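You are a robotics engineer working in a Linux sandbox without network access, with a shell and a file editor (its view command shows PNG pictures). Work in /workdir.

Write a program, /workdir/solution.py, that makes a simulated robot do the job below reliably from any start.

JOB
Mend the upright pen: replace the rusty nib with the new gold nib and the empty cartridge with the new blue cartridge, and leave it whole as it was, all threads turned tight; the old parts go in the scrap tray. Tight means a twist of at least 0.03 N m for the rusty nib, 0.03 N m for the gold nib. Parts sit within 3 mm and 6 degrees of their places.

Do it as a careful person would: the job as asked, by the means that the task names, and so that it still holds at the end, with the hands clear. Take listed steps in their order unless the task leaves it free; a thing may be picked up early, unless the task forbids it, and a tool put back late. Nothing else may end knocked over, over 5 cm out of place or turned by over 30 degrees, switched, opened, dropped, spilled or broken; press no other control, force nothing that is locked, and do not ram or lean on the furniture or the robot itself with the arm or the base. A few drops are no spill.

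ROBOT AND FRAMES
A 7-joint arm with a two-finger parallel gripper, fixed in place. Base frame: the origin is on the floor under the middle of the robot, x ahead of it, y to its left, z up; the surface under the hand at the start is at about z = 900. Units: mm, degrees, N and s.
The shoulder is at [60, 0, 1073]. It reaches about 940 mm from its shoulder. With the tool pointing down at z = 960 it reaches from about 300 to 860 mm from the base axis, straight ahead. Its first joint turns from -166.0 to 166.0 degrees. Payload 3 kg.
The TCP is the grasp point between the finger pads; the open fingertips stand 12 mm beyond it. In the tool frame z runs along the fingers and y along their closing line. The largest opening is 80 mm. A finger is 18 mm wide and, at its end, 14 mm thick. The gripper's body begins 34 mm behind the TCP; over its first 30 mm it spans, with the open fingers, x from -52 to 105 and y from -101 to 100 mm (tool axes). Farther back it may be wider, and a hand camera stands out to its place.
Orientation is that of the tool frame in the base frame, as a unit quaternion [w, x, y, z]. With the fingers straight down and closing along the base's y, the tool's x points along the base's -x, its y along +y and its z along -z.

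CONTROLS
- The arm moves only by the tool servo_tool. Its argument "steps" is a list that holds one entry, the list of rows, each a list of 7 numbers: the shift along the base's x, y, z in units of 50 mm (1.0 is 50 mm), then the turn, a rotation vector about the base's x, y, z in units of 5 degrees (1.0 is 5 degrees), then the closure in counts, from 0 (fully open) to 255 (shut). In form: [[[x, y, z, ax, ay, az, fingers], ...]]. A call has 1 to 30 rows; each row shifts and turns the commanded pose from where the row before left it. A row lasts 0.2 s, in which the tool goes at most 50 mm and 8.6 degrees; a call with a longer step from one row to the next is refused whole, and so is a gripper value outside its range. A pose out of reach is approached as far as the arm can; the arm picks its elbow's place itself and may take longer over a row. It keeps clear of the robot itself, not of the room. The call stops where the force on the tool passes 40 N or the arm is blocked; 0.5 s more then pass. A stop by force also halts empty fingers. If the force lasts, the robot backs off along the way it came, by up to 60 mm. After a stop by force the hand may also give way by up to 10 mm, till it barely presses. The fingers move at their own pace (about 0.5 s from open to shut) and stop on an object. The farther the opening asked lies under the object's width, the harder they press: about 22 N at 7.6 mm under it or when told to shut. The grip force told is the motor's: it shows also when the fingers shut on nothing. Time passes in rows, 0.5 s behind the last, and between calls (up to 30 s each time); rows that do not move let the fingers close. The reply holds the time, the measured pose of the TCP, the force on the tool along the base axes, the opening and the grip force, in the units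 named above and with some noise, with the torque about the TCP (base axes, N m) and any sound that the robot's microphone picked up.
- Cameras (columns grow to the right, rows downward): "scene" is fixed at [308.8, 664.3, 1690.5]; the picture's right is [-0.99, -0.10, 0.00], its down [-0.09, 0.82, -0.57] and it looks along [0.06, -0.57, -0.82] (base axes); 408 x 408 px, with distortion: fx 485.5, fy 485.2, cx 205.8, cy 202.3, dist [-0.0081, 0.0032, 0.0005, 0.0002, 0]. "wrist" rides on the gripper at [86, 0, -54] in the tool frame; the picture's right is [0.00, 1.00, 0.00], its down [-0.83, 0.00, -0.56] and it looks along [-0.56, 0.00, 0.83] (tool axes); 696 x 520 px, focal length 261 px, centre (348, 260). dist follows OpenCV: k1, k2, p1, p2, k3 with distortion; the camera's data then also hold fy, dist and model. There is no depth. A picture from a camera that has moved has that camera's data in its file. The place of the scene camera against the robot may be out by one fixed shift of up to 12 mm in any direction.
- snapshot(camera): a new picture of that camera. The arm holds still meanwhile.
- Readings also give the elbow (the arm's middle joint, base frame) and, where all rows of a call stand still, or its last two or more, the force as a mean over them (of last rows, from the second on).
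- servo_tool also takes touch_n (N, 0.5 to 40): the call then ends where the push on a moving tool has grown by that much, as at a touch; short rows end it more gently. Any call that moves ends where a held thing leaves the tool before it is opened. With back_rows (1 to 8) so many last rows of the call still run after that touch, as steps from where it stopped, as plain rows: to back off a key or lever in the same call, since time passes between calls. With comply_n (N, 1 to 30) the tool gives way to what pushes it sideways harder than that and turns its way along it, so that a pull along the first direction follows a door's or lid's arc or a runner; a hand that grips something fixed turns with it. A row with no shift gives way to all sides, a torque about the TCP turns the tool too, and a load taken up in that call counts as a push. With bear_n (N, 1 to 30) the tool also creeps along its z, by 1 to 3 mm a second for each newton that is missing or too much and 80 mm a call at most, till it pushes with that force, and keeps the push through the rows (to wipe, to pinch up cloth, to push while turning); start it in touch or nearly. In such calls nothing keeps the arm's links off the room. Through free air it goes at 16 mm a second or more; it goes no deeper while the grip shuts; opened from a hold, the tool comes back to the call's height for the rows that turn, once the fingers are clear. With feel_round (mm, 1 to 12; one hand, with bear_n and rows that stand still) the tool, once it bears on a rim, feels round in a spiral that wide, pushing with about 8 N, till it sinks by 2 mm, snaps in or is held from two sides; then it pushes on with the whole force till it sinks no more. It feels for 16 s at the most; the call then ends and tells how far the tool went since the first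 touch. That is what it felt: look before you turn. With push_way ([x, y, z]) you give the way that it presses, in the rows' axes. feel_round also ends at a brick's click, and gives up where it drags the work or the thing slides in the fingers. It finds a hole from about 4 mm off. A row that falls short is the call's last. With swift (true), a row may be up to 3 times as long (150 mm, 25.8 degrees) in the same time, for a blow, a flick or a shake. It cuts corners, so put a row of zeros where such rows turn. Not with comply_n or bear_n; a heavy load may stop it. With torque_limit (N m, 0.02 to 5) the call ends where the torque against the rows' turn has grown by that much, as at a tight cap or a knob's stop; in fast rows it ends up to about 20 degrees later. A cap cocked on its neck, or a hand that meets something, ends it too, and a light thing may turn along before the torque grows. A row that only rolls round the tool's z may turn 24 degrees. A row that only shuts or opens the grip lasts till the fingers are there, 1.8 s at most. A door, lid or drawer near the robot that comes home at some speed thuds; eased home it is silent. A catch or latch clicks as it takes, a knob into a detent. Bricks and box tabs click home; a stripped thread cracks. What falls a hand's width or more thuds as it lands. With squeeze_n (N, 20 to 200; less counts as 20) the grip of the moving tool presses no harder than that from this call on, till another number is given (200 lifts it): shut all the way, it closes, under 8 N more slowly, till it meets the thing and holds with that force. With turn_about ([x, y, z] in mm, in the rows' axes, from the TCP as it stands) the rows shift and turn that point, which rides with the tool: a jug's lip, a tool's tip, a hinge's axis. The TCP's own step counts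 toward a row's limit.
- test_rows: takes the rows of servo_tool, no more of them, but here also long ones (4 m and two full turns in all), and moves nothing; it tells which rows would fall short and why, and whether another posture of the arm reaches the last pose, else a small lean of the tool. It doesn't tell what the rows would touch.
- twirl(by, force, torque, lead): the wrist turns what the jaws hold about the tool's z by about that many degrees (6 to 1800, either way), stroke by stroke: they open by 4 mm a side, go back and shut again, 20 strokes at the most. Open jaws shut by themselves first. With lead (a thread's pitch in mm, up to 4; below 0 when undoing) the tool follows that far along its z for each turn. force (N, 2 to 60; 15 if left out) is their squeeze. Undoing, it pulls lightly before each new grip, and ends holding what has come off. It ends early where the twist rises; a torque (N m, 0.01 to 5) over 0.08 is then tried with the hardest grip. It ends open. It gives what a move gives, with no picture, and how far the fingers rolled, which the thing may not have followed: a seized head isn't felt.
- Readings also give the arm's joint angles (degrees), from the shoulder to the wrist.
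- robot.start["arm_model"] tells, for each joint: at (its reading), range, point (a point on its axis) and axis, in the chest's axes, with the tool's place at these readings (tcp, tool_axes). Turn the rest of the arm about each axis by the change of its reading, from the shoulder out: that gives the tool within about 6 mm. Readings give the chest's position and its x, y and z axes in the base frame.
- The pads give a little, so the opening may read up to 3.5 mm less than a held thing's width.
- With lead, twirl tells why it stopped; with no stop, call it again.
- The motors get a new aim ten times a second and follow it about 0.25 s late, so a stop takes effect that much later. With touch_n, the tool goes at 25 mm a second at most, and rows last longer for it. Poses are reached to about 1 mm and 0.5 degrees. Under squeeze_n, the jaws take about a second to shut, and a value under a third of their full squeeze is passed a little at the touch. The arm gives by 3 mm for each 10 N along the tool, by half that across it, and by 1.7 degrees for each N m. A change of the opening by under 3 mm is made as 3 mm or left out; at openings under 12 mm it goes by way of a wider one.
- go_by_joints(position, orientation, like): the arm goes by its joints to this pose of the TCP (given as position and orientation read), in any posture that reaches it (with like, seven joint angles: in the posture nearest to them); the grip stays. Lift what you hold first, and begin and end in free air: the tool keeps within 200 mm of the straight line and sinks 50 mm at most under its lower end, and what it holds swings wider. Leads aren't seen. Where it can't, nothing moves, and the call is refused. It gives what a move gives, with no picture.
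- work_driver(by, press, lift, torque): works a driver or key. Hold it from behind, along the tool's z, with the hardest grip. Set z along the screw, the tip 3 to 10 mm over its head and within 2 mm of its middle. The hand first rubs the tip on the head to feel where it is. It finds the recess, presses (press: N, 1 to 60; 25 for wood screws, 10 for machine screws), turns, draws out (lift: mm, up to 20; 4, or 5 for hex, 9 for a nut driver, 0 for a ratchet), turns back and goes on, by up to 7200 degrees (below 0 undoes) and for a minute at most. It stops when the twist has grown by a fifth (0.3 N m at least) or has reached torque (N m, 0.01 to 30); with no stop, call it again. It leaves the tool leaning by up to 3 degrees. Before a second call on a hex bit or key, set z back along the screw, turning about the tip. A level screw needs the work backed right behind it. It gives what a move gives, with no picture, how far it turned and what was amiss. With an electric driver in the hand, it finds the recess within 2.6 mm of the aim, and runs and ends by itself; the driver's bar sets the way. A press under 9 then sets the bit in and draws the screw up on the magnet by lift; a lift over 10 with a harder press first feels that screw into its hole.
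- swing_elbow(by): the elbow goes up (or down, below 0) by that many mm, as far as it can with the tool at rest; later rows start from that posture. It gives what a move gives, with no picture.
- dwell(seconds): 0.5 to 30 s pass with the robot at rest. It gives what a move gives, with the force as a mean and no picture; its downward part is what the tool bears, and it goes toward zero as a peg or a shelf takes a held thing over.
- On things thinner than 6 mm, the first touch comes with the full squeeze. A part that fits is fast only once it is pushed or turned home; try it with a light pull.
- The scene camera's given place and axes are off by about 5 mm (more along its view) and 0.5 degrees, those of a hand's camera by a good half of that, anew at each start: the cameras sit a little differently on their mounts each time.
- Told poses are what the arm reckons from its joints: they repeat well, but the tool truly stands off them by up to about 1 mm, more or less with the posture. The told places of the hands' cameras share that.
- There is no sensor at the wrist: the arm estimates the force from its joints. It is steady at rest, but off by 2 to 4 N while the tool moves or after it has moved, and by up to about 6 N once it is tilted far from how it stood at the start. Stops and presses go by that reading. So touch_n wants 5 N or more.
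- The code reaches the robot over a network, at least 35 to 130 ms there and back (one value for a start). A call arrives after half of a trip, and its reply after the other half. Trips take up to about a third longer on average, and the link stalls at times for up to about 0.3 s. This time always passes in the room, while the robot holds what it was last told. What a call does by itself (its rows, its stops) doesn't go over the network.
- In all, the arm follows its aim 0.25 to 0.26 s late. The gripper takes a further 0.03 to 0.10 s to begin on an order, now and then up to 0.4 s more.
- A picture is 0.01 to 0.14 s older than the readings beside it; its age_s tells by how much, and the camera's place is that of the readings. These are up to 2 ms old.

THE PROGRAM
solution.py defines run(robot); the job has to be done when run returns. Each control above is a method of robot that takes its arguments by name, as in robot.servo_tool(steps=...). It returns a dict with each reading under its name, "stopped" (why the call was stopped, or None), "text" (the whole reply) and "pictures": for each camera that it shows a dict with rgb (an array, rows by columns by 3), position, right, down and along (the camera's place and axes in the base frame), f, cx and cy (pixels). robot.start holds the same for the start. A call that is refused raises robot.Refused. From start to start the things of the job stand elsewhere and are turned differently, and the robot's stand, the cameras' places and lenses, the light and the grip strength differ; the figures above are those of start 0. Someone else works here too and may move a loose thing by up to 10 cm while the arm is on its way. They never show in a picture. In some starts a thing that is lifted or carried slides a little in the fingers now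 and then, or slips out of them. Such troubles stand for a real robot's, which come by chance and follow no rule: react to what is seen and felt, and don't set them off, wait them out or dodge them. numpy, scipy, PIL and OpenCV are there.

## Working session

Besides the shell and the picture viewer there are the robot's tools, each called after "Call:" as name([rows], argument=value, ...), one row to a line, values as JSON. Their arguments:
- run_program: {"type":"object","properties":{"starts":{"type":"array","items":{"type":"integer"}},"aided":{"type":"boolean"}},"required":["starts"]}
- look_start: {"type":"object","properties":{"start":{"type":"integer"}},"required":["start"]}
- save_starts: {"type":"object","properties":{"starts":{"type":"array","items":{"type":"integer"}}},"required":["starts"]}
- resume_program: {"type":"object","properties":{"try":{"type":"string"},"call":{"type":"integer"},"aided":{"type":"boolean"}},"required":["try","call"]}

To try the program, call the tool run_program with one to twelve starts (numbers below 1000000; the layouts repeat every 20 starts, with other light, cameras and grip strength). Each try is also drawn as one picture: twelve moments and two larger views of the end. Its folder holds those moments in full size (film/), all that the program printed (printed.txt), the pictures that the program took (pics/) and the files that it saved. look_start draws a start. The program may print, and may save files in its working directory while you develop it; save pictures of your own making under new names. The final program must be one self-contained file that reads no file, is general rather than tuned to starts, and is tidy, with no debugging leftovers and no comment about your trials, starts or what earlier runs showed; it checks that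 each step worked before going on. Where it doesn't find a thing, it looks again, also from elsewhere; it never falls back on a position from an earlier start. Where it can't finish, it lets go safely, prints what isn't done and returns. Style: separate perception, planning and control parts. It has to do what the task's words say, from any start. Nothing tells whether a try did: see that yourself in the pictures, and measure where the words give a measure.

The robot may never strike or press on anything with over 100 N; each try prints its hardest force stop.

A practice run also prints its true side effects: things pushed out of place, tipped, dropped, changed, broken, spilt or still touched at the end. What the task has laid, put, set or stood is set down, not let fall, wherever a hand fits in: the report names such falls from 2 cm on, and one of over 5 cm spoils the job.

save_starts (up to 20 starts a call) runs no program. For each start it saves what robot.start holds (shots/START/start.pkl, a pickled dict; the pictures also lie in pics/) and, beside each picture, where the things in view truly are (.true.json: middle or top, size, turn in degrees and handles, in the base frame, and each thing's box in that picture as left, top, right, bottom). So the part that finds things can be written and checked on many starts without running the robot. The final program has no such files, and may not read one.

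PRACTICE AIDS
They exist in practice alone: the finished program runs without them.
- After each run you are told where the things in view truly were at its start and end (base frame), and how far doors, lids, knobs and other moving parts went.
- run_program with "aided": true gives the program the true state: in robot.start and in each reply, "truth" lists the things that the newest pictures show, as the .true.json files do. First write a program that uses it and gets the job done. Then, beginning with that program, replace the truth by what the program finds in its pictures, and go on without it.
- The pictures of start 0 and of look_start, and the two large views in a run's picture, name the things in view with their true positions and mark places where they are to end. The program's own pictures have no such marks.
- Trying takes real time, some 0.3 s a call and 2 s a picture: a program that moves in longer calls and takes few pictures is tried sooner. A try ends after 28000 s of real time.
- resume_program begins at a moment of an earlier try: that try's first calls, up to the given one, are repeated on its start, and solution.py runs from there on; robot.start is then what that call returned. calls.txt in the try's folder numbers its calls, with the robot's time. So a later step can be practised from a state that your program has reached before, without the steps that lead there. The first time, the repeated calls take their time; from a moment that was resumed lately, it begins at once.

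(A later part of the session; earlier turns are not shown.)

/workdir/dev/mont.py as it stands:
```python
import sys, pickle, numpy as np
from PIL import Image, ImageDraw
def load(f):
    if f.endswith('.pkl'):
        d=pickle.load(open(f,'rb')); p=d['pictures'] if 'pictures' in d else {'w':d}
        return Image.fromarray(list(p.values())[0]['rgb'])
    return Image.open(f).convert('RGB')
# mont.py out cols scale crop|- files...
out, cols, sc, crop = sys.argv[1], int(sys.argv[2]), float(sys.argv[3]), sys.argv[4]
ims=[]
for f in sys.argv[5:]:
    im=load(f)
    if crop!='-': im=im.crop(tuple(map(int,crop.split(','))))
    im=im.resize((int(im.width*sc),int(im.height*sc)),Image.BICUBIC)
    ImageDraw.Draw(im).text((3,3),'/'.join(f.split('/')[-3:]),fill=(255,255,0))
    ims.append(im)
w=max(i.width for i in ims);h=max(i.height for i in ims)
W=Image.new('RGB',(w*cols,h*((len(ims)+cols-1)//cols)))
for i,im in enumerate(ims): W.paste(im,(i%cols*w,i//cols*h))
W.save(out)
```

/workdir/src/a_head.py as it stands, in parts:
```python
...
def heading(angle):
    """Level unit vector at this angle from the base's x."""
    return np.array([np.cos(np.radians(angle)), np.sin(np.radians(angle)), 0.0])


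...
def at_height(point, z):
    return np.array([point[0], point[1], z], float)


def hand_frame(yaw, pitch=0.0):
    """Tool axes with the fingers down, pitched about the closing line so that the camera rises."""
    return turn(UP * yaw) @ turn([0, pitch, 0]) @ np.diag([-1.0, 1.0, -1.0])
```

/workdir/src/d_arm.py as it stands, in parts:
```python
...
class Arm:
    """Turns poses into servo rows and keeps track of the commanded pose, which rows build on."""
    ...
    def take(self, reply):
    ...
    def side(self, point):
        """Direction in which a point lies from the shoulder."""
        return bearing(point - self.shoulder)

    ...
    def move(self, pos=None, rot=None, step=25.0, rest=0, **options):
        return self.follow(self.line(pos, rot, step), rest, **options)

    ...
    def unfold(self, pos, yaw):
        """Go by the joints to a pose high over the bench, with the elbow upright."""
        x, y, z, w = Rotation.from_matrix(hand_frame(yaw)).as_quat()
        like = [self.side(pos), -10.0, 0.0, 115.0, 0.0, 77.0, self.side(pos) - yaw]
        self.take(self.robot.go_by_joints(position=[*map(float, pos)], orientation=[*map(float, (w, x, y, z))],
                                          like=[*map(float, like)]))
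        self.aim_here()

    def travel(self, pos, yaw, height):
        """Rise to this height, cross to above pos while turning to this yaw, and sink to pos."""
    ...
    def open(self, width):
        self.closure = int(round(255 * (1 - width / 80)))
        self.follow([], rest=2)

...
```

Call:
run_program(starts=[7,9,14], aided=true)

```text
start 7: the program crashed; ended at 4 s after 9 calls; force stops 0; side effects: none; picture: runs/027_start7/film.png
truly, at the start (base frame, mm): blue cartridge middle [60.0, 584.0, 941.0], turned -43.0 degrees; gold nib middle [27.0, 615.0, 957.0], turned -43.0 degrees; pen cap middle [183.0, 480.0, 1017.0], turned -45.0 degrees; scrap tray top [290.0, 375.0, 904.0], turned -45.0 degrees
truly, at the end (base frame, mm): blue cartridge middle [60.0, 584.0, 941.0], turned -43.0 degrees; gold nib middle [27.0, 615.0, 957.0], turned -43.0 degrees; pen cap middle [183.0, 480.0, 1017.0], turned -45.0 degrees; scrap tray top [290.0, 375.0, 904.0], turned -45.0 degrees; spares block middle [60.0, 584.0, 915.0], turned -43.0 degrees; pen barrel middle [184.0, 481.0, 943.0], turned -45.0 degrees
m and 51.0 degrees; another posture of the arm reaches the last pose)", 'truth': [{'name': 'blue cartridge', 'centre': [60.0, 584.0, 941.0], 'size': [7.0, 7.0, 72.0], 'yaw': -43.0, 'tilt': 0, 'foot_top_z': [905.0, 977.0]}, {'name': 'gold nib', 'centre': [27.0, 615.0, 957.0], 'size': [13.0, 13.0, 65.0], 'yaw': -43.0, 'tilt': 0, 'foot_top_z': [925.0, 990.0]}, {'name': 'pen cap', 'centre': [183.0, 480.0, 1017.0], 'size': [17.0, 20.0, 74.0], 'yaw': -45.0, 'tilt': 0, 'foot_top_z': [980.0, 1054.0]}, {'name': 'scrap tray', 'top': [290.0, 375.0, 904.0], 'size': [122.0, 92.0], 'yaw': -45.0}], 'pictures': {}}
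1200 0 it found no way there; nothing moved
1250 0 it found no way there; nothing moved
1200 35.62722131553815 it found no way there; nothing moved
1250 75.62722131553815 it found no way there; nothing moved
1200 -14.37277868446185 it found no way there; nothing moved
False t: 3.8
position: [-60.7, 405.7, 1226.0]
orientation: [-0.001, -0.001, 1.0, 0.0]
wrist_force: [-0.3, -0.7, 0.6]
wrist_torque: [0.0, -0.14, -0.2]
width: 80.0
grip_force: 0.0
joint angles: [-7.0, -86.4, 42.4, 113.1, 62.9, 130.9, 48.0]
elbow: [-242.1, 93.2, 1153.9]
out of reach, approached as far as the arm can: row 5 (row 5: the arm would meet the robot's body; short by 6.0 mm and 0.0 degrees)
joints allow a turn about the tool's z of: [0.0, 0.0]
chest position: [0.0, 0.1, 1072.9]
chest axes: [[1.0, -0.0001, 0.0], [0.0001, 1.0, -0.0001], [0.0, 0.0001, 1.0]]
Traceback (most recent call last):
  File "solution.py", line 189, in run
    arm.unfold(at_height(pen, 1200), phi); print('ok', arm.reply['joint angles'], arm.reply['t'])
    ~~~~~~~~~~^^^^^^^^^^^^^^^^^^^^^^^^^^^
  File "solution.py", line 137, in unfold
    self.take(self.robot.go_by_joints(position=[*map(float, pos)], orientation=[*map(float, (w, x, y, z))],
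              ~~~~~~~~~~~~~~~~~~~~~~~^^^^^^^^^^^^^^^^^^^^^^^^^^^^^^^^^^^^^^^^^^^^^^^^^^^^^^^^^^^^^^^^^^^^^^
Refused: it found no way there; nothing moved

start 9: the program crashed; ended at 3 s after 9 calls; force stops 0; side effects: none; picture: runs/027_start9/film.png
truly, at the start (base frame, mm): blue cartridge middle [43.0, 549.0, 941.0], turned -16.0 degrees; gold nib middle [0.0, 561.0, 957.0], turned -16.0 degrees; pen cap middle [183.0, 480.0, 1017.0], turned -45.0 degrees; scrap tray top [290.0, 375.0, 904.0], turned -45.0 degrees; spares block middle [43.0, 549.0, 915.0], turned -16.0 degrees; pen barrel middle [184.0, 481.0, 943.0], turned -45.0 degrees
truly, at the end (base frame, mm): blue cartridge middle [43.0, 549.0, 941.0], turned -16.0 degrees; gold nib middle [0.0, 561.0, 957.0], turned -16.0 degrees; pen cap middle [183.0, 480.0, 1017.0], turned -45.0 degrees; scrap tray top [290.0, 375.0, 904.0], turned -45.0 degrees; spares block middle [43.0, 549.0, 915.0], turned -16.0 degrees; pen barrel middle [184.0, 481.0, 943.0], turned -45.0 degrees
, 'size': [13.0, 13.0, 65.0], 'yaw': -16.0, 'tilt': 0, 'foot_top_z': [925.0, 990.0]}, {'name': 'pen cap', 'centre': [183.0, 480.0, 1017.0], 'size': [17.0, 20.0, 74.0], 'yaw': -45.0, 'tilt': 0, 'foot_top_z': [980.0, 1054.0]}, {'name': 'scrap tray', 'top': [290.0, 375.0, 904.0], 'size': [122.0, 92.0], 'yaw': -45.0}, {'name': 'spares block', 'centre': [43.0, 549.0, 915.0], 'size': [130.0, 44.0, 30.0], 'yaw': -16.0, 'tilt': 0, 'foot_top_z': [900.0, 930.0]}, {'name': 'pen barrel', 'centre': [184.0, 481.0, 943.0], 'size': [15.0, 15.0, 74.0], 'yaw': -45.0, 'tilt': 0, 'foot_top_z': [906.0, 980.0]}], 'pictures': {}}
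1200 0 it found no way there; nothing moved
1250 0 it found no way there; nothing moved
1200 35.62722131553815 it found no way there; nothing moved
1250 75.62722131553815 it found no way there; nothing moved
1200 -14.37277868446185 it found no way there; nothing moved
False t: 3.3
position: [-65.5, 376.6, 1206.9]
orientation: [0.0, 0.0, 1.0, 0.0]
wrist_force: [-0.8, -1.1, -0.5]
wrist_torque: [0.19, -0.27, -0.12]
width: 80.1
grip_force: 0.1
joint angles: [-2.9, -90.5, 41.5, 119.6, 61.3, 131.0, 46.9]
elbow: [-253.1, 70.0, 1131.9]
out of reach, approached as far as the arm can: row 4 (row 4: the arm would meet the robot's body; short by 23.0 mm and 0.0 degrees)
joints allow a turn about the tool's z of: [30.0, 0.0]
chest position: [0.0, 0.0, 1073.2]
chest axes: [[1.0, -0.0001, 0.0], [0.0001, 1.0, 0.0], [0.0, 0.0, 1.0]]
Traceback (most recent call last):
  File "solution.py", line 189, in run
    arm.unfold(at_height(pen, 1200), phi); print('ok', arm.reply['joint angles'], arm.reply['t'])
    ~~~~~~~~~~^^^^^^^^^^^^^^^^^^^^^^^^^^^
  File "solution.py", line 137, in unfold
    self.take(self.robot.go_by_joints(position=[*map(float, pos)], orientation=[*map(float, (w, x, y, z))],
              ~~~~~~~~~~~~~~~~~~~~~~~^^^^^^^^^^^^^^^^^^^^^^^^^^^^^^^^^^^^^^^^^^^^^^^^^^^^^^^^^^^^^^^^^^^^^^
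Refused: it found no way there; nothing moved

start 14: the program ran to its end; ended at 3 s after 3 calls; force stops 0; side effects: none; picture: runs/027_start14/film.png
truly, at the start (base frame, mm): blue cartridge middle [106.0, 493.0, 941.0], turned -72.0 degrees; gold nib middle [91.0, 536.0, 957.0], turned -72.0 degrees; pen cap middle [218.0, 515.0, 1017.0], turned -45.0 degrees; scrap tray top [325.0, 410.0, 904.0], turned -45.0 degrees; spares block middle [106.0, 493.0, 915.0], turned -72.0 degrees; pen barrel middle [219.0, 516.0, 943.0], turned -45.0 degrees
truly, at the end (base frame, mm): blue cartridge middle [106.0, 493.0, 941.0], turned -72.0 degrees; gold nib middle [91.0, 536.0, 957.0], turned -72.0 degrees; pen cap middle [218.0, 515.0, 1017.0], turned -45.0 degrees; scrap tray top [325.0, 410.0, 904.0], turned -45.0 degrees; pen barrel middle [219.0, 516.0, 943.0], turned -45.0 degrees; spares block middle [106.0, 493.0, 915.0], turned -72.0 degrees; scrap tray middle [325.0, 410.0, 909.0], turned -45.0 degrees; blank jotter middle [286.0, 704.0, 903.0], turned -49.0 degrees; blank jotter middle [212.0, 778.0, 903.0], turned -42.0 degrees; hot foil press ram middle [583.0, 696.0, 1086.0], slid to -0.0 (shut 0.0, open 36.0)
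truly, parts that move: hot foil press ram slides from 0 (shut) to 36 (open) mm: -0 at the start, -0 to -0 on the way, -0 at the end
0 {'stopped': None, 'text': 'every row is in reach', 'every row is in reach': '', 'truth': [{'name': 'blue cartridge', 'centre': [106.0, 493.0, 941.0], 'size': [7.0, 7.0, 72.0], 'yaw': -72.0, 'tilt': 0, 'foot_top_z': [905.0, 977.0]}, {'name': 'gold nib', 'centre': [91.0, 536.0, 957.0], 'size': [13.0, 13.0, 65.0], 'yaw': -72.0, 'tilt': 0, 'foot_top_z': [925.0, 990.0]}, {'name': 'pen cap', 'centre': [218.0, 515.0, 1017.0], 'size': [17.0, 20.0, 74.0], 'yaw': -45.0, 'tilt': 0, 'foot_top_z': [980.0, 1054.0]}, {'name': 'scrap tray', 'top': [325.0, 410.0, 904.0], 'size': [122.0, 92.0], 'yaw': -45.0}, {'name': 'spares block', 'centre': [106.0, 493.0, 915.0], 'size': [130.0, 44.0, 30.0], 'yaw': -72.0, 'tilt': 0, 'foot_top_z': [900.0, 930.0]}, {'name': 'pen barrel', 'centre': [219.0, 516.0, 943.0], 'size': [15.0, 15.0, 74.0], 'yaw': -45.0, 'tilt': 0, 'foot_top_z': [906.0, 980.0]}], 'pictures': {}}
72.95747618383967 {'stopped': None, 'text': 'every row is in reach', 'every row is in reach': '', 'truth': [{'name': 'blue cartridge', 'centre': [106.0, 493.0, 941.0], 'size': [7.0, 7.0, 72.0], 'yaw': -72.0, 'tilt': 0, 'foot_top_z': [905.0, 977.0]}, {'name': 'gold nib', 'centre': [91.0, 536.0, 957.0], 'size': [13.0, 13.0, 65.0], 'yaw': -72.0, 'tilt': 0, 'foot_top_z': [925.0, 990.0]}, {'name': 'pen cap', 'centre': [218.0, 515.0, 1017.0], 'size': [17.0, 20.0, 74.0], 'yaw': -45.0, 'tilt': 0, 'foot_top_z': [980.0, 1054.0]}, {'name': 'scrap tray', 'top': [325.0, 410.0, 904.0], 'size': [122.0, 92.0], 'yaw': -45.0}, {'name': 'spares block', 'centre': [106.0, 493.0, 915.0], 'size': [130.0, 44.0, 30.0], 'yaw': -72.0, 'tilt': 0, 'foot_top_z': [900.0, 930.0]}, {'name':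 'pen barrel', 'centre': [219.0, 516.0, 943.0], 'size': [15.0, 15.0, 74.0], 'yaw': -45.0, 'tilt': 0, 'foot_top_z': [906.0, 980.0]}], 'pictures': {}}
ok 1200 0 [66.3, -4.4, 6.6, 104.6, 0.6, 79.8, 72.7] 2.5
```

```bash
cd /workdir; python dev/mont.py /tmp/m.png 3 1.2 - shots/7/pics/000_scene.png shots/9/pics/000_scene.png shots/18/pics/000_scene.png shots/7/pics/000_wrist.png shots/1/pics/000_scene.png runs/027_start7/film/$(ls runs/027_start7/film | tail -1); ls runs/027_start7/film; head -c 900 runs/027_start7/printed.txt; python - <<'EOF'
import pickle, numpy as np
for s in (7,9,14,16,18,1):
    st=pickle.load(open(f'/workdir/shots/{s}/start.pkl','rb'))
    print(s, st['elbow'], st['position'], st['joint angles'], st['pictures']['scene']['position'])
EOF
```

```text
00_0s.png
01_0s.png
02_0s.png
03_0s.png
04_0s.png
05_0s.png
06_4s.png
07_4s.png
08_4s.png
09_4s.png
10_4s.png
11_4s.png
0 {'stopped': None, 'text': "would fall short: row 1 (row 1: the arm would meet the robot's body; short by 258.0 mm and 0.0 degrees; another posture of the arm reaches the last pose)", 'would fall short': "row 1 (row 1: the arm would meet the robot's body; short by 258.0 mm and 0.0 degrees; another posture of the arm reaches the last pose)", 'truth': [{'name': 'blue cartridge', 'centre': [60.0, 584.0, 941.0], 'size': [7.0, 7.0, 72.0], 'yaw': -43.0, 'tilt': 0, 'foot_top_z': [905.0, 977.0]}, {'name': 'gold nib', 'centre': [27.0, 615.0, 957.0], 'size': [13.0, 13.0, 65.0], 'yaw': -43.0, 'tilt': 0, 'foot_top_z': [925.0, 990.0]}, {'name': 'pen cap', 'centre': [183.0, 480.0, 1017.0], 'size': [17.0, 20.0, 74.0], 'yaw': -45.0, 'tilt': 0, 'foot_top_z': [980.0, 1054.0]}, {'name': 'scrap tray', 'top': [290.0, 375.0, 904.0], 'size': [122.0, 92.0], 'yaw': -45.0}], 'pictures': {}}
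75.62722131553815 {'s7 [-86.0, -89.0, 1351.9] [-173.7, 371.6, 1238.6] [52.8, -39.4, 48.8, 114.7, 28.6, 93.3, 96.0] [  78.7 1015.6 1488.5]
9 [-113.9, -119.9, 1321.9] [-135.5, 348.3, 1208.6] [51.0, -49.5, 45.8, 124.8, 33.1, 93.7, 87.2] [ 489.3  746.3 1621. ]
14 [25.9, -30.0, 1396.0] [-102.1, 431.2, 1230.8] [84.0, -19.4, 22.1, 114.2, 7.3, 84.0, 104.3] [ 592.1  785.2 1556.2]
16 [24.1, -24.1, 1396.9] [85.8, 449.8, 1239.9] [66.6, -20.4, 16.5, 114.4, 5.7, 85.2, 81.6] [ 334.6 -310.9 1609.8]
18 [66.9, 22.9, 1399.0] [253.7, 460.3, 1257.7] [64.0, -10.4, 2.8, 102.8, 0.5, 87.6, 66.8] [1040.7  -15.9 1850.2]
1 [-32.0, -2.0, 1386.0] [440.7, -22.1, 1257.7] [-0.7, -30.9, -1.9, 121.5, -1.0, 89.4, -2.3] [ 876.6  214.3 1638.7]
```

View /tmp/m.png

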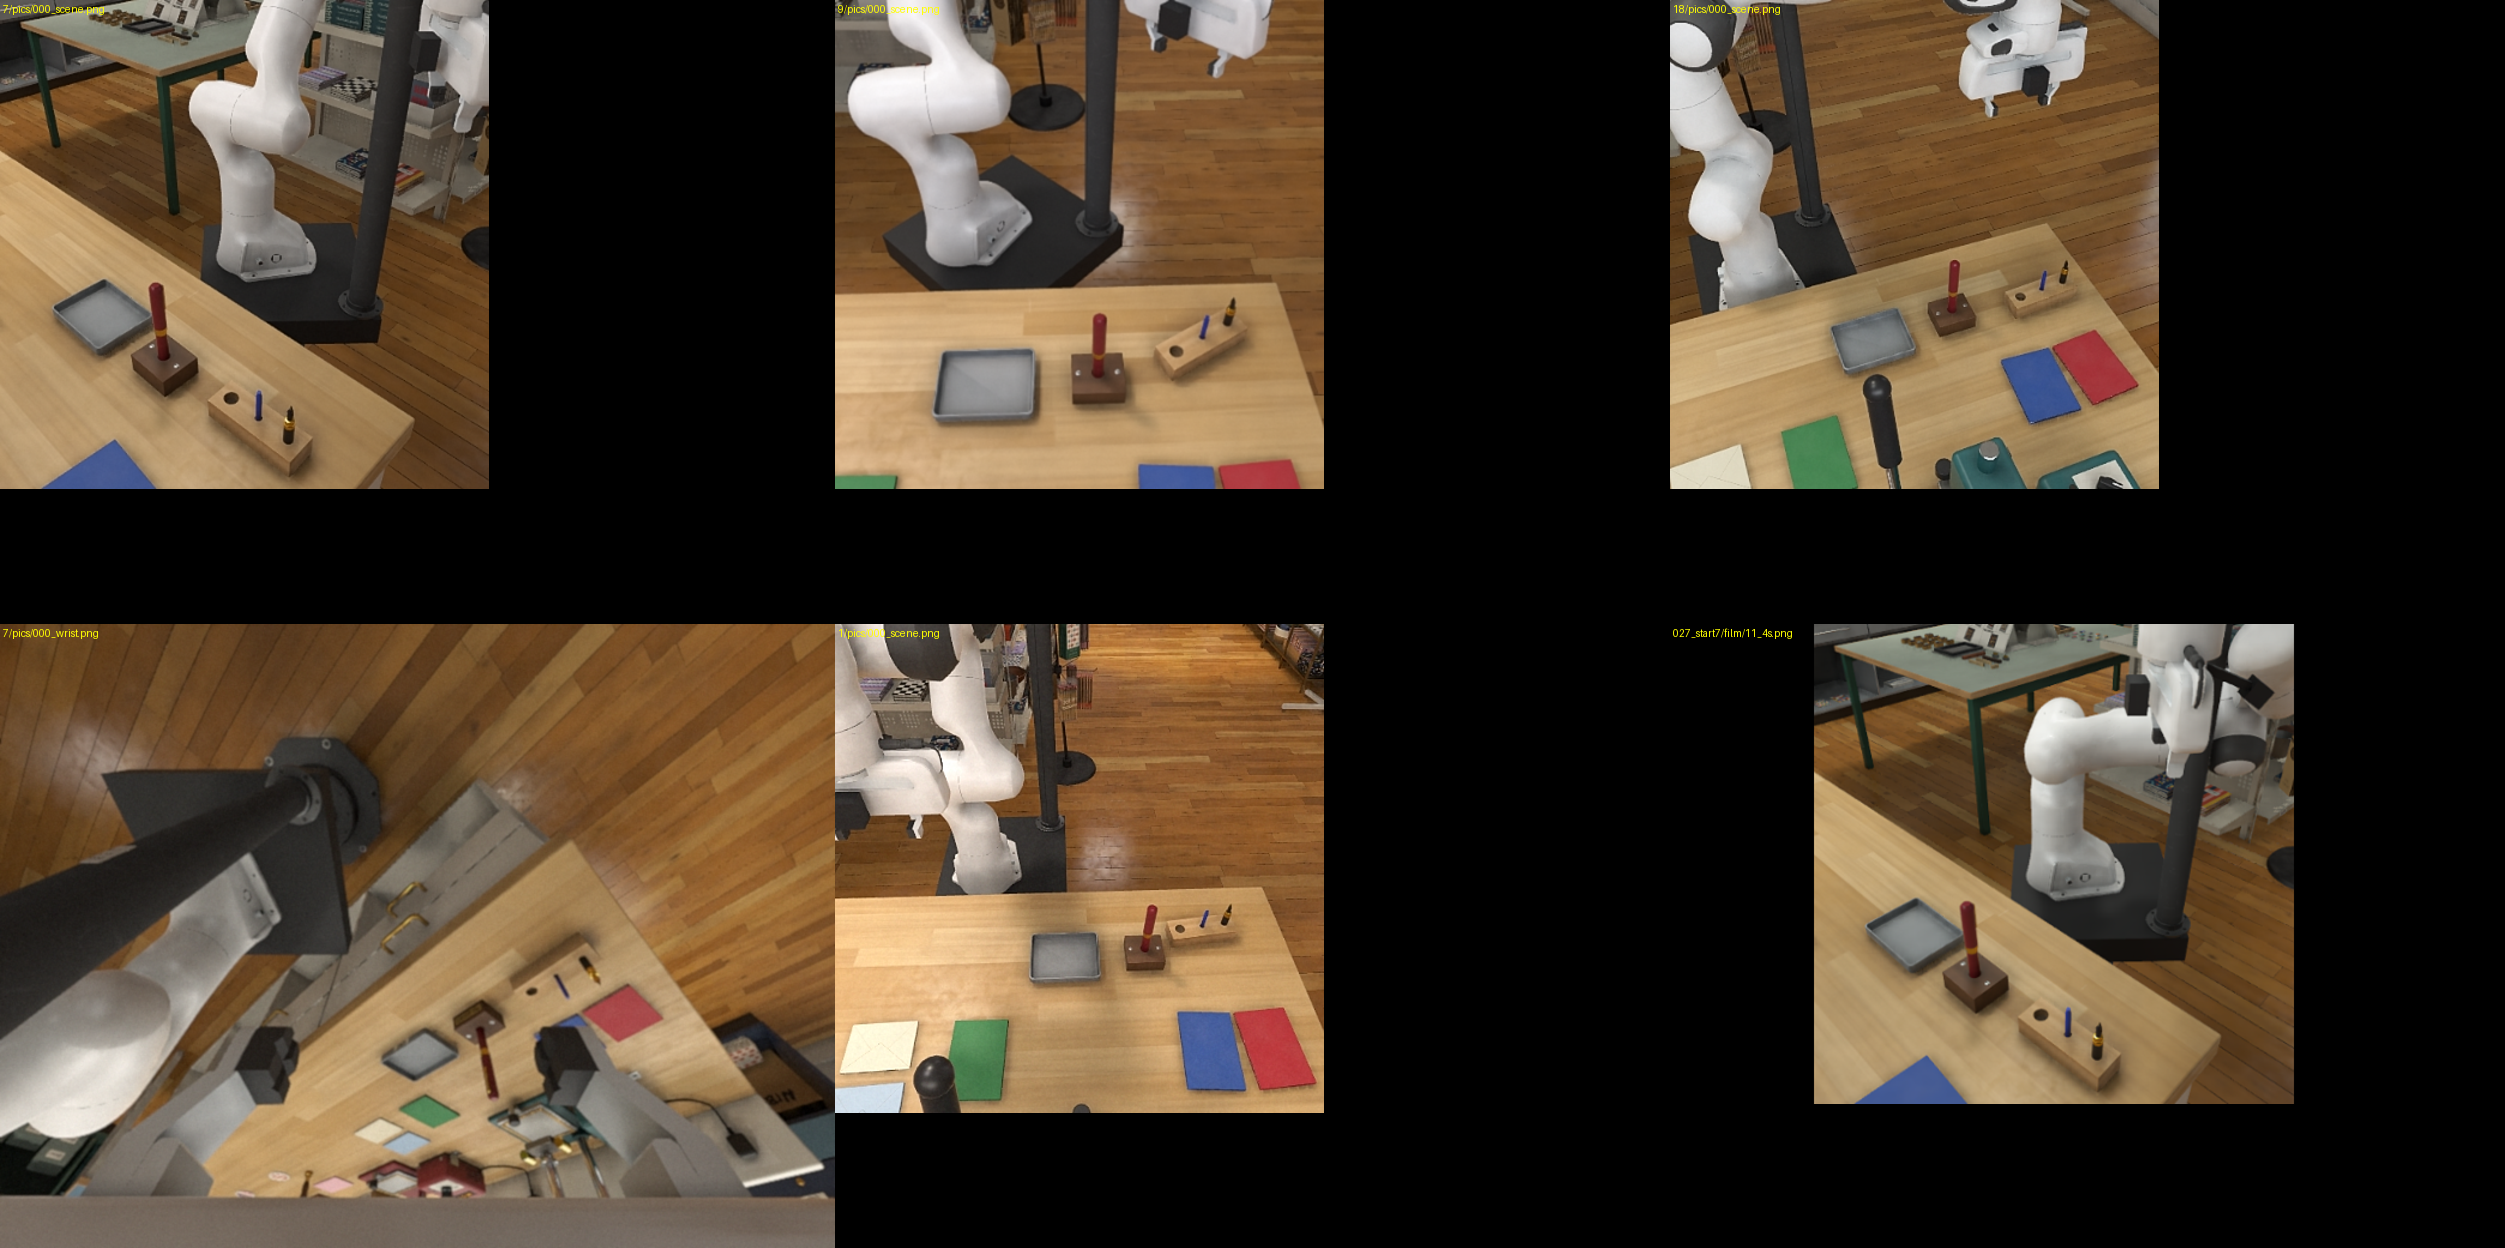

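```bash
cd /workdir; python - <<'EOF'
import pickle, numpy as np
def ray(s,cam,u,v):
    p=pickle.load(open(f'/workdir/shots/{s}/start.pkl','rb'))['pictures'][cam]
    d=np.array(p['along'])+np.array(p['right'])*(u-p['cx'])/p['f']+np.array(p['down'])*(v-p['cy'])/p['f']
    return np.array(p['position']), d
def atz(s,u,v,z):
    o,d=ray(s,'scene',u,v); return o+d*(z-o[2])/d[2]
print(atz(7,360/1.2,300/1.2,745), atz(9,(1098-835)/1.2,222/1.2,745), atz(18,(1812-1670)/1.2,213/1.2,745), atz(1,(1049-835)/1.2,(823-624)/1.2,745))
EOF
```

```text
[-171.76142622  161.68112081  745.        ] [-178.2732435   162.32901761  745.        ] [-189.2922096   165.17829447  745.        ] [-160.34032889  153.03720612  745.        ]
```

```bash
cd /workdir; python - <<'EOF'
import pickle, numpy as np
for s in (7,9,14):
    m=pickle.load(open(f'/workdir/shots/{s}/start.pkl','rb'))['arm_model']
    print(s); 
    for p,a in zip(m['point'],m['axis']): print('  ',np.add(p,[0,0,1073]),a)
    w=np.add(m['point'][4],[0,0,1073]); a=np.array(m['axis'][4]); print('  forearm from', w-384*a, 'to', w, 'at y=160', w+a*(160-w[1])/a[1])
EOF
```

```text
7
   [  60.    0. 1073.] [0.0, 0.0, 1.0]
   [  60.    0. 1073.] [-0.7963, 0.605, 0.0]
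   [ -61.4 -159.8 1317.1] [-0.3842, -0.5057, 0.7724]
   [ -85.5  -88.8 1351.6] [-0.8758, -0.065, -0.4782]
   [-164.5  284.2 1445.6] [-0.1046, 0.9929, 0.0566]
   [-164.5  284.2 1445.6] [-0.9945, -0.1048, 0.0003]
   [-173.8  371.6 1338.5] [-0.0002, -0.0009, -1.0]
  forearm from [-124.3336  -97.0736 1423.8656] to [-164.5  284.2 1445.6] at y=160 [-151.41578205  160.         1438.52001209]
9
   [  60.    0. 1073.] [0.0, 0.0, 1.0]
   [  60.    0. 1073.] [-0.7768, 0.6298, 0.0]
   [ -91.3 -186.6 1278.3] [-0.4788, -0.5905, 0.6497]
   [-113.7 -120.3 1322. ] [-0.8347, 0.0768, -0.5453]
   [-139.8  260.3 1415.5] [0.0499, 0.9967, 0.064]
   [-139.8  260.3 1415.5] [-0.9987, 0.05, 0.0001]
   [-135.4  348.2 1308.6] [-0.0001, 0.0002, -1.0]
  forearm from [-158.9616 -122.4328 1390.924 ] to [-139.8  260.3 1415.5] at y=160 [-144.82154109  160.         1409.0595465 ]
14
   [  60.    0. 1073.] [0.0, 0.0, 1.0]
   [  60.    0. 1073.] [-0.9946, 0.104, 0.0]
   [  49.1 -104.7 1371. ] [-0.0346, -0.3312, 0.9429]
   [  25.6  -29.8 1396.4] [-0.9582, -0.257, -0.1254]
   [ -80.6  346.1 1437.7] [-0.2449, 0.9639, -0.1045]
   [ -80.6  346.1 1437.7] [-0.9692, -0.2462, 0.0001]
   [-102.2  431.3 1330.6] [0.0001, -0.0007, -1.0]
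  forearm from [  13.4416  -24.0376 1477.828 ] to [ -80.6  346.1 1437.7] at y=160 [ -33.31720095  160.         1457.87579624]
```

```bash
cd /workdir; cat src/a_head.py src/d_arm.py > solution.py; cat >> solution.py <<'EOF'

def run(robot):
    arm = Arm(robot)
    pen = np.array([t for t in robot.start['truth'] if t['name']=='pen cap'][0]['centre'], float); phi = arm.side(pen)
    def test(tag, pts):
        rows = []; p = arm.pos
        for q in pts:
            rows.append([*map(float,(np.array(q)-p)/50), 0,0,0,0]); p = np.array(q)
        t = robot.test_rows(steps=[rows])['text']
        print(tag, t[18:110])
    for z in (1350,1450,1550,1650,1750):
        test('up %d' % z, [at_height(arm.pos,z), at_height(pen,z), at_height(pen,1200)])
    for d in ((0,100,0),(0,200,0),(0,250,100),(60,200,0), (0,150,-150)):
        test('out %s' % (d,), [arm.pos+d, at_height(pen,1250)+[0,d[1]/2,0], at_height(pen,1200)])
    for q in ((0,280,1450),(100,250,1500),(0,150,1650)):
        test('in %s' % (q,), [at_height(arm.pos,q[2]), q, at_height(pen,1200)])
    x, y, z, w = Rotation.from_matrix(hand_frame(0)).as_quat()
    pickle = __import__('pickle')
    pickle.dump(robot.snapshot(camera='wrist'), open('a.pkl','wb'))
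EOF
```

```text
(no output)
```

Call:
run_program(starts=[7,9], aided=true)

```text
start 7: the program ran to its end; ended at 1 s after 14 calls; force stops 0; side effects: none; picture: runs/028_start7/film.png
truly, at the start (base frame, mm): blue cartridge middle [60.0, 584.0, 941.0], turned -43.0 degrees; gold nib middle [27.0, 615.0, 957.0], turned -43.0 degrees; pen cap middle [183.0, 480.0, 1017.0], turned -45.0 degrees; scrap tray top [290.0, 375.0, 904.0], turned -45.0 degrees
truly, at the end (base frame, mm): blue cartridge middle [60.0, 584.0, 941.0], turned -43.0 degrees; gold nib middle [27.0, 615.0, 957.0], turned -43.0 degrees; pen cap middle [183.0, 480.0, 1017.0], turned -45.0 degrees; scrap tray top [290.0, 375.0, 904.0], turned -45.0 degrees
up 1350 row 1, 2, 3 (row 1: the arm would meet the robot's body; short by 111.0 mm and 0.0 degrees; 
up 1450 row 1, 2, 3 (row 1: the arm would meet the robot's body; short by 211.0 mm and 0.0 degrees; 
up 1550 row 1, 2, 3 (row 1: the arm would meet the robot's body; short by 311.0 mm and 0.0 degrees; 
up 1650 row 1, 2, 3 (row 1: the arm would meet the robot's body; short by 411.0 mm and 0.0 degrees; 
up 1750 row 1, 2, 3 (row 1: the arm would meet the robot's body; short by 511.0 mm and 0.0 degrees; 
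out (0, 100, 0) row 2, 3 (row 2: the arm would meet the robot's body; short by 314.0 mm and 0.0 degrees; ano
out (0, 200, 0) row 1, 2, 3 (row 1: the arm would meet the robot's body; short by 63.0 mm and 0.0 degrees; a
out (0, 250, 100) row 1, 2, 3 (row 1: the arm would meet the robot's body; short by 164.0 mm and 0.0 degrees; 
out (60, 200, 0) row 1, 2, 3 (row 1: the arm would meet the robot's body; short by 84.0 mm and 0.0 degrees; a
out (0, 150, -150) row 2, 3 (row 2: the arm would meet the robot's body; short by 293.0 mm and 0.0 degrees; ano
in (0, 280, 1450) row 1, 2, 3 (row 1: the arm would meet the robot's body; short by 211.0 mm and 0.0 degrees; 
in (100, 250, 1500) row 1, 2, 3 (row 1: the arm would meet the robot's body; short by 261.0 mm and 0.0 degrees; 
in (0, 150, 1650) row 1, 2, 3 (row 1: the arm would meet the robot's body; short by 411.0 mm and 0.0 degrees;

start 9: the program ran to its end; ended at 1 s after 14 calls; force stops 0; side effects: none; picture: runs/028_start9/film.png
truly, at the start (base frame, mm): blue cartridge middle [43.0, 549.0, 941.0], turned -16.0 degrees; gold nib middle [0.0, 561.0, 957.0], turned -16.0 degrees; pen cap middle [183.0, 480.0, 1017.0], turned -45.0 degrees; scrap tray top [290.0, 375.0, 904.0], turned -45.0 degrees; spares block middle [43.0, 549.0, 915.0], turned -16.0 degrees; pen barrel middle [184.0, 481.0, 943.0], turned -45.0 degrees
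truly, at the end (base frame, mm): blue cartridge middle [43.0, 549.0, 941.0], turned -16.0 degrees; gold nib middle [0.0, 561.0, 957.0], turned -16.0 degrees; pen cap middle [183.0, 480.0, 1017.0], turned -45.0 degrees; scrap tray top [290.0, 375.0, 904.0], turned -45.0 degrees; spares block middle [43.0, 549.0, 915.0], turned -16.0 degrees; pen barrel middle [184.0, 481.0, 943.0], turned -45.0 degrees
up 1350 row 1, 2, 3 (row 1: the arm would meet the robot's body; short by 124.0 mm and 0.0 degrees; 
up 1450 row 1, 2, 3 (row 1: the arm would meet the robot's body; short by 223.0 mm and 0.0 degrees; 
up 1550 row 1, 2, 3 (row 1: the arm would meet the robot's body; short by 323.0 mm and 0.0 degrees; 
up 1650 row 1, 2, 3 (row 1: the arm would meet the robot's body; short by 423.0 mm and 0.0 degrees; 
up 1750 row 1, 2, 3 (row 1: the arm would meet the robot's body; short by 523.0 mm and 0.0 degrees; 
out (0, 100, 0) row 2, 3 (row 2: the arm would meet the robot's body; short by 284.0 mm and 0.0 degrees; ano
out (0, 200, 0) row 1, 2, 3 (row 1: the arm would meet the robot's body; short by 30.0 mm and 0.0 degrees; a
out (0, 250, 100) row 1, 2, 3 (row 1: the arm would meet the robot's body; short by 135.0 mm and 0.0 degrees; 
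out (60, 200, 0) row 1, 2, 3 (row 1: the arm would meet the robot's body; short by 61.0 mm and 0.0 degrees; a
out (0, 150, -150) row 2, 3 (row 2: the arm would meet the robot's body; short by 257.0 mm and 0.0 degrees; ano
in (0, 280, 1450) row 1, 2, 3 (row 1: the arm would meet the robot's body; short by 223.0 mm and 0.0 degrees; 
in (100, 250, 1500) row 1, 2, 3 (row 1: the arm would meet the robot's body; short by 273.0 mm and 0.0 degrees; 
in (0, 150, 1650) row 1, 2, 3 (row 1: the arm would meet the robot's body; short by 423.0 mm and 0.0 degrees;
```

```bash
cd /workdir; cat src/a_head.py src/d_arm.py > solution.py; cat >> solution.py <<'EOF'

def run(robot):
    import pickle
    arm = Arm(robot)
    arm.travel(np.array([520,-150,1350.]), 150, 1350)
    arm.move(None, hand_frame(150,-45)); print(arm.reply['text'])
    pickle.dump(robot.snapshot(camera='wrist'), open('a.pkl','wb'))
    arm.travel(np.array([300,480,1350.]), 215, 1350)
    arm.move(None, hand_frame(215,-45)); print(arm.reply['text'])
    pickle.dump(robot.snapshot(camera='wrist'), open('b.pkl','wb'))
EOF
```

```text
(no output)
```

Call:
run_program(starts=[10], aided=true)

```text
start 10: the program ran to its end; ended at 19 s after 8 calls; force stops 0; side effects: none; picture: runs/029_start10/film.png
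truly, at the start (base frame, mm): blue cartridge middle [337.0, 473.0, 941.0], turned -119.0 degrees; gold nib middle [359.0, 513.0, 957.0], turned -119.0 degrees; pen cap middle [419.0, 310.0, 1017.0], turned -90.0 degrees; scrap tray top [420.0, 160.0, 904.0], turned -90.0 degrees; spares block middle [337.0, 473.0, 915.0], turned -119.0 degrees; pen barrel middle [420.0, 310.0, 943.0], turned -90.0 degrees
truly, at the end (base frame, mm): blue cartridge middle [337.0, 473.0, 941.0], turned -119.0 degrees; gold nib middle [359.0, 513.0, 957.0], turned -119.0 degrees; pen cap middle [419.0, 310.0, 1017.0], turned -90.0 degrees; scrap tray top [420.0, 160.0, 904.0], turned -90.0 degrees; spares block middle [337.0, 473.0, 915.0], turned -119.0 degrees
truly, parts that move: hot foil press lever turns from 0 (shut) to 65 (open) degrees: -0 at the start, -0 to -0 on the way, -0 at the end
t: 9.1
position: [519.5, -149.2, 1350.0]
orientation: [-0.072, 0.928, -0.249, -0.268]
wrist_force: [-1.7, -0.7, -0.8]
wrist_torque: [0.02, -0.26, -0.04]
width: 80.0
grip_force: 0.1
joint angles: [135.7, -46.5, -87.3, 25.0, -42.4, 158.1, -137.6]
elbow: [280.0, -98.9, 1292.9]
out of reach, approached as far as the arm can: row 5 (row 5: the arm is stretched; short by 0.0 mm and 5.0 degrees)
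joints allow a turn about the tool's z of: [270.0, -70.0]
chest position: [0.0, 0.1, 1072.9]
chest axes: [[1.0, 0.0001, 0.0], [-0.0001, 1.0, 0.0001], [0.0, -0.0001, 1.0]]
t: 18.4
position: [300.9, 480.1, 1349.3]
orientation: [0.055, 0.938, 0.296, -0.171]
wrist_force: [-1.8, -0.2, 0.7]
wrist_torque: [0.15, 0.01, 0.2]
width: 80.0
grip_force: 0.1
joint angles: [68.4, 32.5, -25.7, 27.1, 26.9, 141.1, -152.9]
elbow: [178.8, 203.0, 1300.1]
out of reach, approached as far as the arm can: row 4 (row 4: the arm is stretched; short by 0.0 mm and 7.0 degrees)
joints allow a turn about the tool's z of: [270.0, -60.0]
chest position: [0.1, 0.1, 1072.9]
chest axes: [[1.0, -0.0001, 0.0], [0.0001, 1.0, 0.0], [0.0, 0.0, 1.0]]
```

```bash
cd /workdir; python dev/mont.py /tmp/m.png 2 1 - runs/029_start10/a.pkl runs/029_start10/b.pkl
```

```text
(no output)
```

View /tmp/m.png

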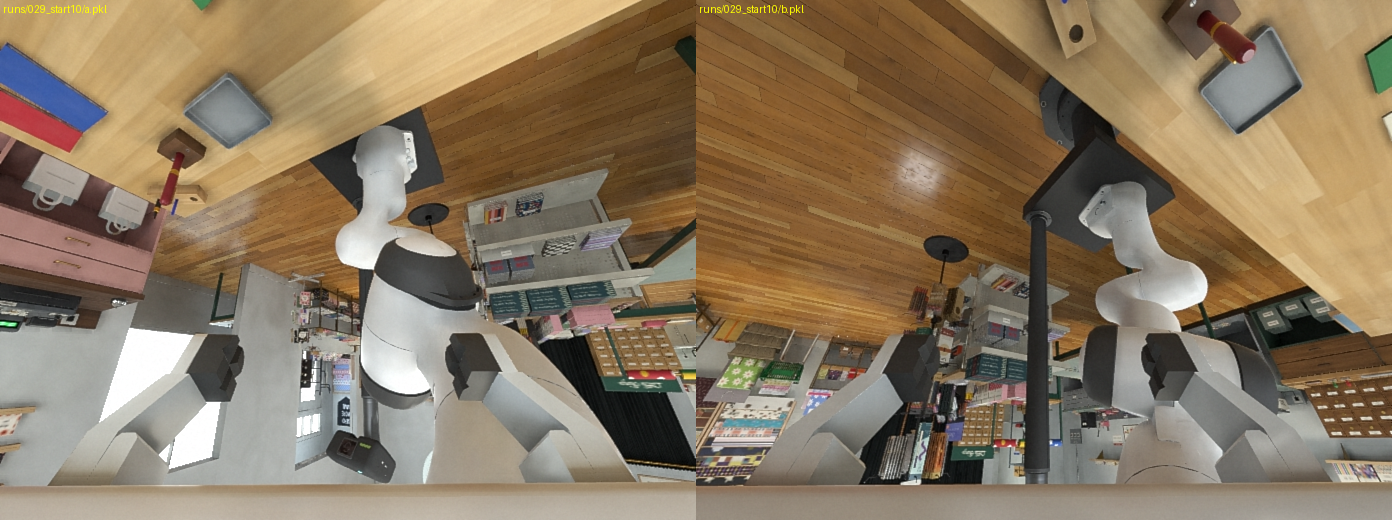

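```bash
cd /workdir; cat src/a_head.py src/d_arm.py > solution.py; cat >> solution.py <<'EOF'

def run(robot):
    arm = Arm(robot)
    pen = np.array([t for t in robot.start['truth'] if t['name']=='pen cap'][0]['centre'], float); phi = arm.side(pen)
    for r in ([.4,0,0,0,0,0],[-.4,0,0,0,0,0],[0,.4,0,0,0,0],[0,-.4,0,0,0,0],[0,0,.4,0,0,0],[0,0,-.4,0,0,0],[0,0,0,0,0,4],[0,0,0,0,0,-4],[0,0,0,2,0,0],[0,0,0,-2,0,0],[0,0,0,0,2,0],[0,0,0,0,-2,0]):
        print(r, robot.test_rows(steps=[[r+[0]]])['text'][:3], end='; ')
    for i in range(3):
        try:
            arm.take(robot.swing_elbow(by=30)); print(arm.reply['joint angles'], arm.reply['elbow'], arm.reply['text'].split('\n')[8:-2])
        except robot.Refused as e: print(e)
    try:
        arm.unfold(at_height(pen, 1200), phi); print('ok', arm.reply['joint angles'], arm.reply['t'])
    except robot.Refused as e: print(e)
EOF
```

```text
(no output)
```

Call:
run_program(starts=[7,9], aided=true)

```text
start 7: the program ran to its end; ended at 4 s after 16 calls; force stops 0; side effects: none; picture: runs/030_start7/film.png
truly, at the start (base frame, mm): blue cartridge middle [60.0, 584.0, 941.0], turned -43.0 degrees; gold nib middle [27.0, 615.0, 957.0], turned -43.0 degrees; pen cap middle [183.0, 480.0, 1017.0], turned -45.0 degrees; scrap tray top [290.0, 375.0, 904.0], turned -45.0 degrees
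truly, at the end (base frame, mm): blue cartridge middle [60.0, 584.0, 941.0], turned -43.0 degrees; gold nib middle [27.0, 615.0, 957.0], turned -43.0 degrees; pen cap middle [183.0, 480.0, 1017.0], turned -45.0 degrees; scrap tray top [290.0, 375.0, 904.0], turned -45.0 degrees
[0.4, 0, 0, 0, 0, 0] eve; [-0.4, 0, 0, 0, 0, 0] eve; [0, 0.4, 0, 0, 0, 0] eve; [0, -0.4, 0, 0, 0, 0] eve; [0, 0, 0.4, 0, 0, 0] wou; [0, 0, -0.4, 0, 0, 0] eve; [0, 0, 0, 0, 0, 4] eve; [0, 0, 0, 0, 0, -4] eve; [0, 0, 0, 2, 0, 0] eve; [0, 0, 0, -2, 0, 0] eve; [0, 0, 0, 0, 2, 0] eve; [0, 0, 0, 0, -2, 0] eve; [52.8, -39.4, 48.8, 114.7, 28.6, 93.3, 96.0] [-86.0, -89.0, 1351.9] ['elbow: [-86.0, -89.0, 1351.9]', 'out of reach, approached as far as the arm can: row 1']
[52.8, -39.4, 48.8, 114.7, 28.6, 93.3, 96.0] [-86.0, -89.0, 1351.9] ['elbow: [-86.0, -89.0, 1351.9]', 'out of reach, approached as far as the arm can: row 1']
[52.8, -39.4, 48.8, 114.7, 28.6, 93.3, 96.0] [-86.0, -89.0, 1351.9] ['elbow: [-86.0, -89.0, 1351.9]', 'out of reach, approached as far as the arm can: row 1']
it found no way there; nothing moved

start 9: the program ran to its end; ended at 4 s after 16 calls; force stops 0; side effects: none; picture: runs/030_start9/film.png
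truly, at the start (base frame, mm): blue cartridge middle [43.0, 549.0, 941.0], turned -16.0 degrees; gold nib middle [0.0, 561.0, 957.0], turned -16.0 degrees; pen cap middle [183.0, 480.0, 1017.0], turned -45.0 degrees; scrap tray top [290.0, 375.0, 904.0], turned -45.0 degrees; spares block middle [43.0, 549.0, 915.0], turned -16.0 degrees; pen barrel middle [184.0, 481.0, 943.0], turned -45.0 degrees
truly, at the end (base frame, mm): blue cartridge middle [43.0, 549.0, 941.0], turned -16.0 degrees; gold nib middle [0.0, 561.0, 957.0], turned -16.0 degrees; pen cap middle [183.0, 480.0, 1017.0], turned -45.0 degrees; scrap tray top [290.0, 375.0, 904.0], turned -45.0 degrees; spares block middle [43.0, 549.0, 915.0], turned -16.0 degrees; pen barrel middle [184.0, 481.0, 943.0], turned -45.0 degrees
[0.4, 0, 0, 0, 0, 0] eve; [-0.4, 0, 0, 0, 0, 0] eve; [0, 0.4, 0, 0, 0, 0] eve; [0, -0.4, 0, 0, 0, 0] eve; [0, 0, 0.4, 0, 0, 0] eve; [0, 0, -0.4, 0, 0, 0] eve; [0, 0, 0, 0, 0, 4] eve; [0, 0, 0, 0, 0, -4] eve; [0, 0, 0, 2, 0, 0] wou; [0, 0, 0, -2, 0, 0] eve; [0, 0, 0, 0, 2, 0] eve; [0, 0, 0, 0, -2, 0] eve; [56.8, -45.4, 43.4, 125.4, 29.3, 90.9, 91.0] [-86.9, -121.9, 1337.8] ['elbow: [-86.9, -121.9, 1337.8]']
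[60.3, -43.2, 41.7, 125.6, 27.1, 89.5, 93.1] [-73.0, -122.0, 1345.9] ['elbow: [-73.0, -122.0, 1345.9]', 'out of reach, approached as far as the arm can: row 1']
[60.3, -43.2, 41.7, 125.6, 27.1, 89.5, 93.1] [-73.2, -121.7, 1345.1] ['elbow: [-73.2, -121.7, 1345.1]', 'out of reach, approached as far as the arm can: row 1']
it found no way there; nothing moved
```

```bash
cd /workdir; cat src/a_head.py src/d_arm.py > solution.py; cat >> solution.py <<'EOF'

def run(robot):
    arm = Arm(robot)
    pen = np.array([t for t in robot.start['truth'] if t['name']=='pen cap'][0]['centre'], float); phi = arm.side(pen)
    a0 = arm.side(arm.pos); r0 = np.linalg.norm((arm.pos-arm.shoulder)[:2]); y0 = arm.yaw
    P = lambda a, r, z: at_height(arm.shoulder + heading(a)*r, z)
    def test(tag, pts):
        rows = []; p = arm.pos; y = y0
        for q, yy in pts:
            rows.append([*map(float,(np.array(q)-p)/50), 0,0,float(yy-y)/5,0]); p = np.array(q); y = yy
        t = robot.test_rows(steps=[rows])['text']
        print(tag, t[18:].replace("the arm would meet the robot's body", 'body').replace(' and 0.0 degrees','')[:60] if 'would' in t else 'OK')
    for d in (0, 25, 50):
        for r in (60, 130, 200):
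            for z in (1250, 1400):
                y1 = y0 + d + 60
                test((d, r, z), [(P(a0+d, r0, arm.pos[2]), y1), (P(a0+d, r, z), y1), (P(phi, r, z), phi), (at_height(pen,1250), phi)])
EOF
```

```text
(no output)
```

Call:
run_program(starts=[7,9], aided=true)

```text
start 7: the program ran to its end; ended at 2 s after 18 calls; force stops 0; side effects: none; picture: runs/031_start7/film.png
truly, at the start (base frame, mm): blue cartridge middle [60.0, 584.0, 941.0], turned -43.0 degrees; gold nib middle [27.0, 615.0, 957.0], turned -43.0 degrees; pen cap middle [183.0, 480.0, 1017.0], turned -45.0 degrees; scrap tray top [290.0, 375.0, 904.0], turned -45.0 degrees
truly, at the end (base frame, mm): blue cartridge middle [60.0, 584.0, 941.0], turned -43.0 degrees; gold nib middle [27.0, 615.0, 957.0], turned -43.0 degrees; pen cap middle [183.0, 480.0, 1017.0], turned -45.0 degrees; scrap tray top [290.0, 375.0, 904.0], turned -45.0 degrees
(0, 60, 1250) row 2, 3, 4 (row 2: body; short by 355.0 mm; another posture
(0, 60, 1400) row 2, 3, 4 (row 2: body; short by 412.0 mm; another posture
(0, 130, 1250) row 2, 3, 4 (row 2: body; short by 286.0 mm; another posture
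(0, 130, 1400) row 2, 3, 4 (row 2: body; short by 349.0 mm; another posture
(0, 200, 1250) row 2, 3, 4 (row 2: body; short by 214.0 mm; another posture
(0, 200, 1400) row 2, 3, 4 (row 2: body; short by 288.0 mm; another posture
(25, 60, 1250) row 1, 2, 3, 4 (row 1: body; short by 170.0 mm and 76.0 degr
(25, 60, 1400) row 1, 2, 3, 4 (row 1: body; short by 170.0 mm and 76.0 degr
(25, 130, 1250) row 1, 2, 3, 4 (row 1: body; short by 170.0 mm and 76.0 degr
(25, 130, 1400) row 1, 2, 3, 4 (row 1: body; short by 170.0 mm and 76.0 degr
(25, 200, 1250) row 1, 2, 3, 4 (row 1: body; short by 170.0 mm and 76.0 degr
(25, 200, 1400) row 1, 2, 3, 4 (row 1: body; short by 170.0 mm and 76.0 degr
(50, 60, 1250) row 1, 2, 3, 4 (row 1: body; short by 352.0 mm and 105.0 deg
(50, 60, 1400) row 1, 2, 3, 4 (row 1: body; short by 352.0 mm and 105.0 deg
(50, 130, 1250) row 1, 2, 3, 4 (row 1: body; short by 352.0 mm and 105.0 deg
(50, 130, 1400) row 1, 2, 3, 4 (row 1: body; short by 352.0 mm and 105.0 deg
(50, 200, 1250) row 1, 2, 3, 4 (row 1: body; short by 352.0 mm and 105.0 deg
(50, 200, 1400) row 1, 2, 3, 4 (row 1: body; short by 352.0 mm and 105.0 deg

start 9: the program ran to its end; ended at 1 s after 18 calls; force stops 0; side effects: none; picture: runs/031_start9/film.png
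truly, at the start (base frame, mm): blue cartridge middle [43.0, 549.0, 941.0], turned -16.0 degrees; gold nib middle [0.0, 561.0, 957.0], turned -16.0 degrees; pen cap middle [183.0, 480.0, 1017.0], turned -45.0 degrees; scrap tray top [290.0, 375.0, 904.0], turned -45.0 degrees; spares block middle [43.0, 549.0, 915.0], turned -16.0 degrees; pen barrel middle [184.0, 481.0, 943.0], turned -45.0 degrees
truly, at the end (base frame, mm): blue cartridge middle [43.0, 549.0, 941.0], turned -16.0 degrees; gold nib middle [0.0, 561.0, 957.0], turned -16.0 degrees; pen cap middle [183.0, 480.0, 1017.0], turned -45.0 degrees; scrap tray top [290.0, 375.0, 904.0], turned -45.0 degrees; spares block middle [43.0, 549.0, 915.0], turned -16.0 degrees; pen barrel middle [184.0, 481.0, 943.0], turned -45.0 degrees
(0, 60, 1250) row 2, 3, 4 (row 2: body; short by 333.0 mm; another posture
(0, 60, 1400) row 2, 3, 4 (row 2: body; short by 377.0 mm; another posture
(0, 130, 1250) row 2, 3, 4 (row 2: body; short by 264.0 mm; another posture
(0, 130, 1400) row 2, 3, 4 (row 2: body; short by 319.0 mm; another posture
(0, 200, 1250) row 2, 3, 4 (row 2: body; short by 193.0 mm; another posture
(0, 200, 1400) row 2, 3, 4 (row 2: body; short by 262.0 mm; another posture
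(25, 60, 1250) row 1, 2, 3, 4 (row 1: body; short by 132.0 mm and 65.0 degr
(25, 60, 1400) row 1, 2, 3, 4 (row 1: body; short by 132.0 mm and 65.0 degr
(25, 130, 1250) row 1, 2, 3, 4 (row 1: body; short by 132.0 mm and 65.0 degr
(25, 130, 1400) row 1, 2, 3, 4 (row 1: body; short by 132.0 mm and 65.0 degr
(25, 200, 1250) row 1, 2, 3, 4 (row 1: body; short by 132.0 mm and 65.0 degr
(25, 200, 1400) row 1, 2, 3, 4 (row 1: body; short by 132.0 mm and 65.0 degr
(50, 60, 1250) row 1, 2, 3, 4 (row 1: body; short by 302.0 mm and 98.0 degr
(50, 60, 1400) row 1, 2, 3, 4 (row 1: body; short by 302.0 mm and 98.0 degr
(50, 130, 1250) row 1, 2, 3, 4 (row 1: body; short by 302.0 mm and 98.0 degr
(50, 130, 1400) row 1, 2, 3, 4 (row 1: body; short by 302.0 mm and 98.0 degr
(50, 200, 1250) row 1, 2, 3, 4 (row 1: body; short by 302.0 mm and 98.0 degr
(50, 200, 1400) row 1, 2, 3, 4 (row 1: body; short by 302.0 mm and 98.0 degr
```

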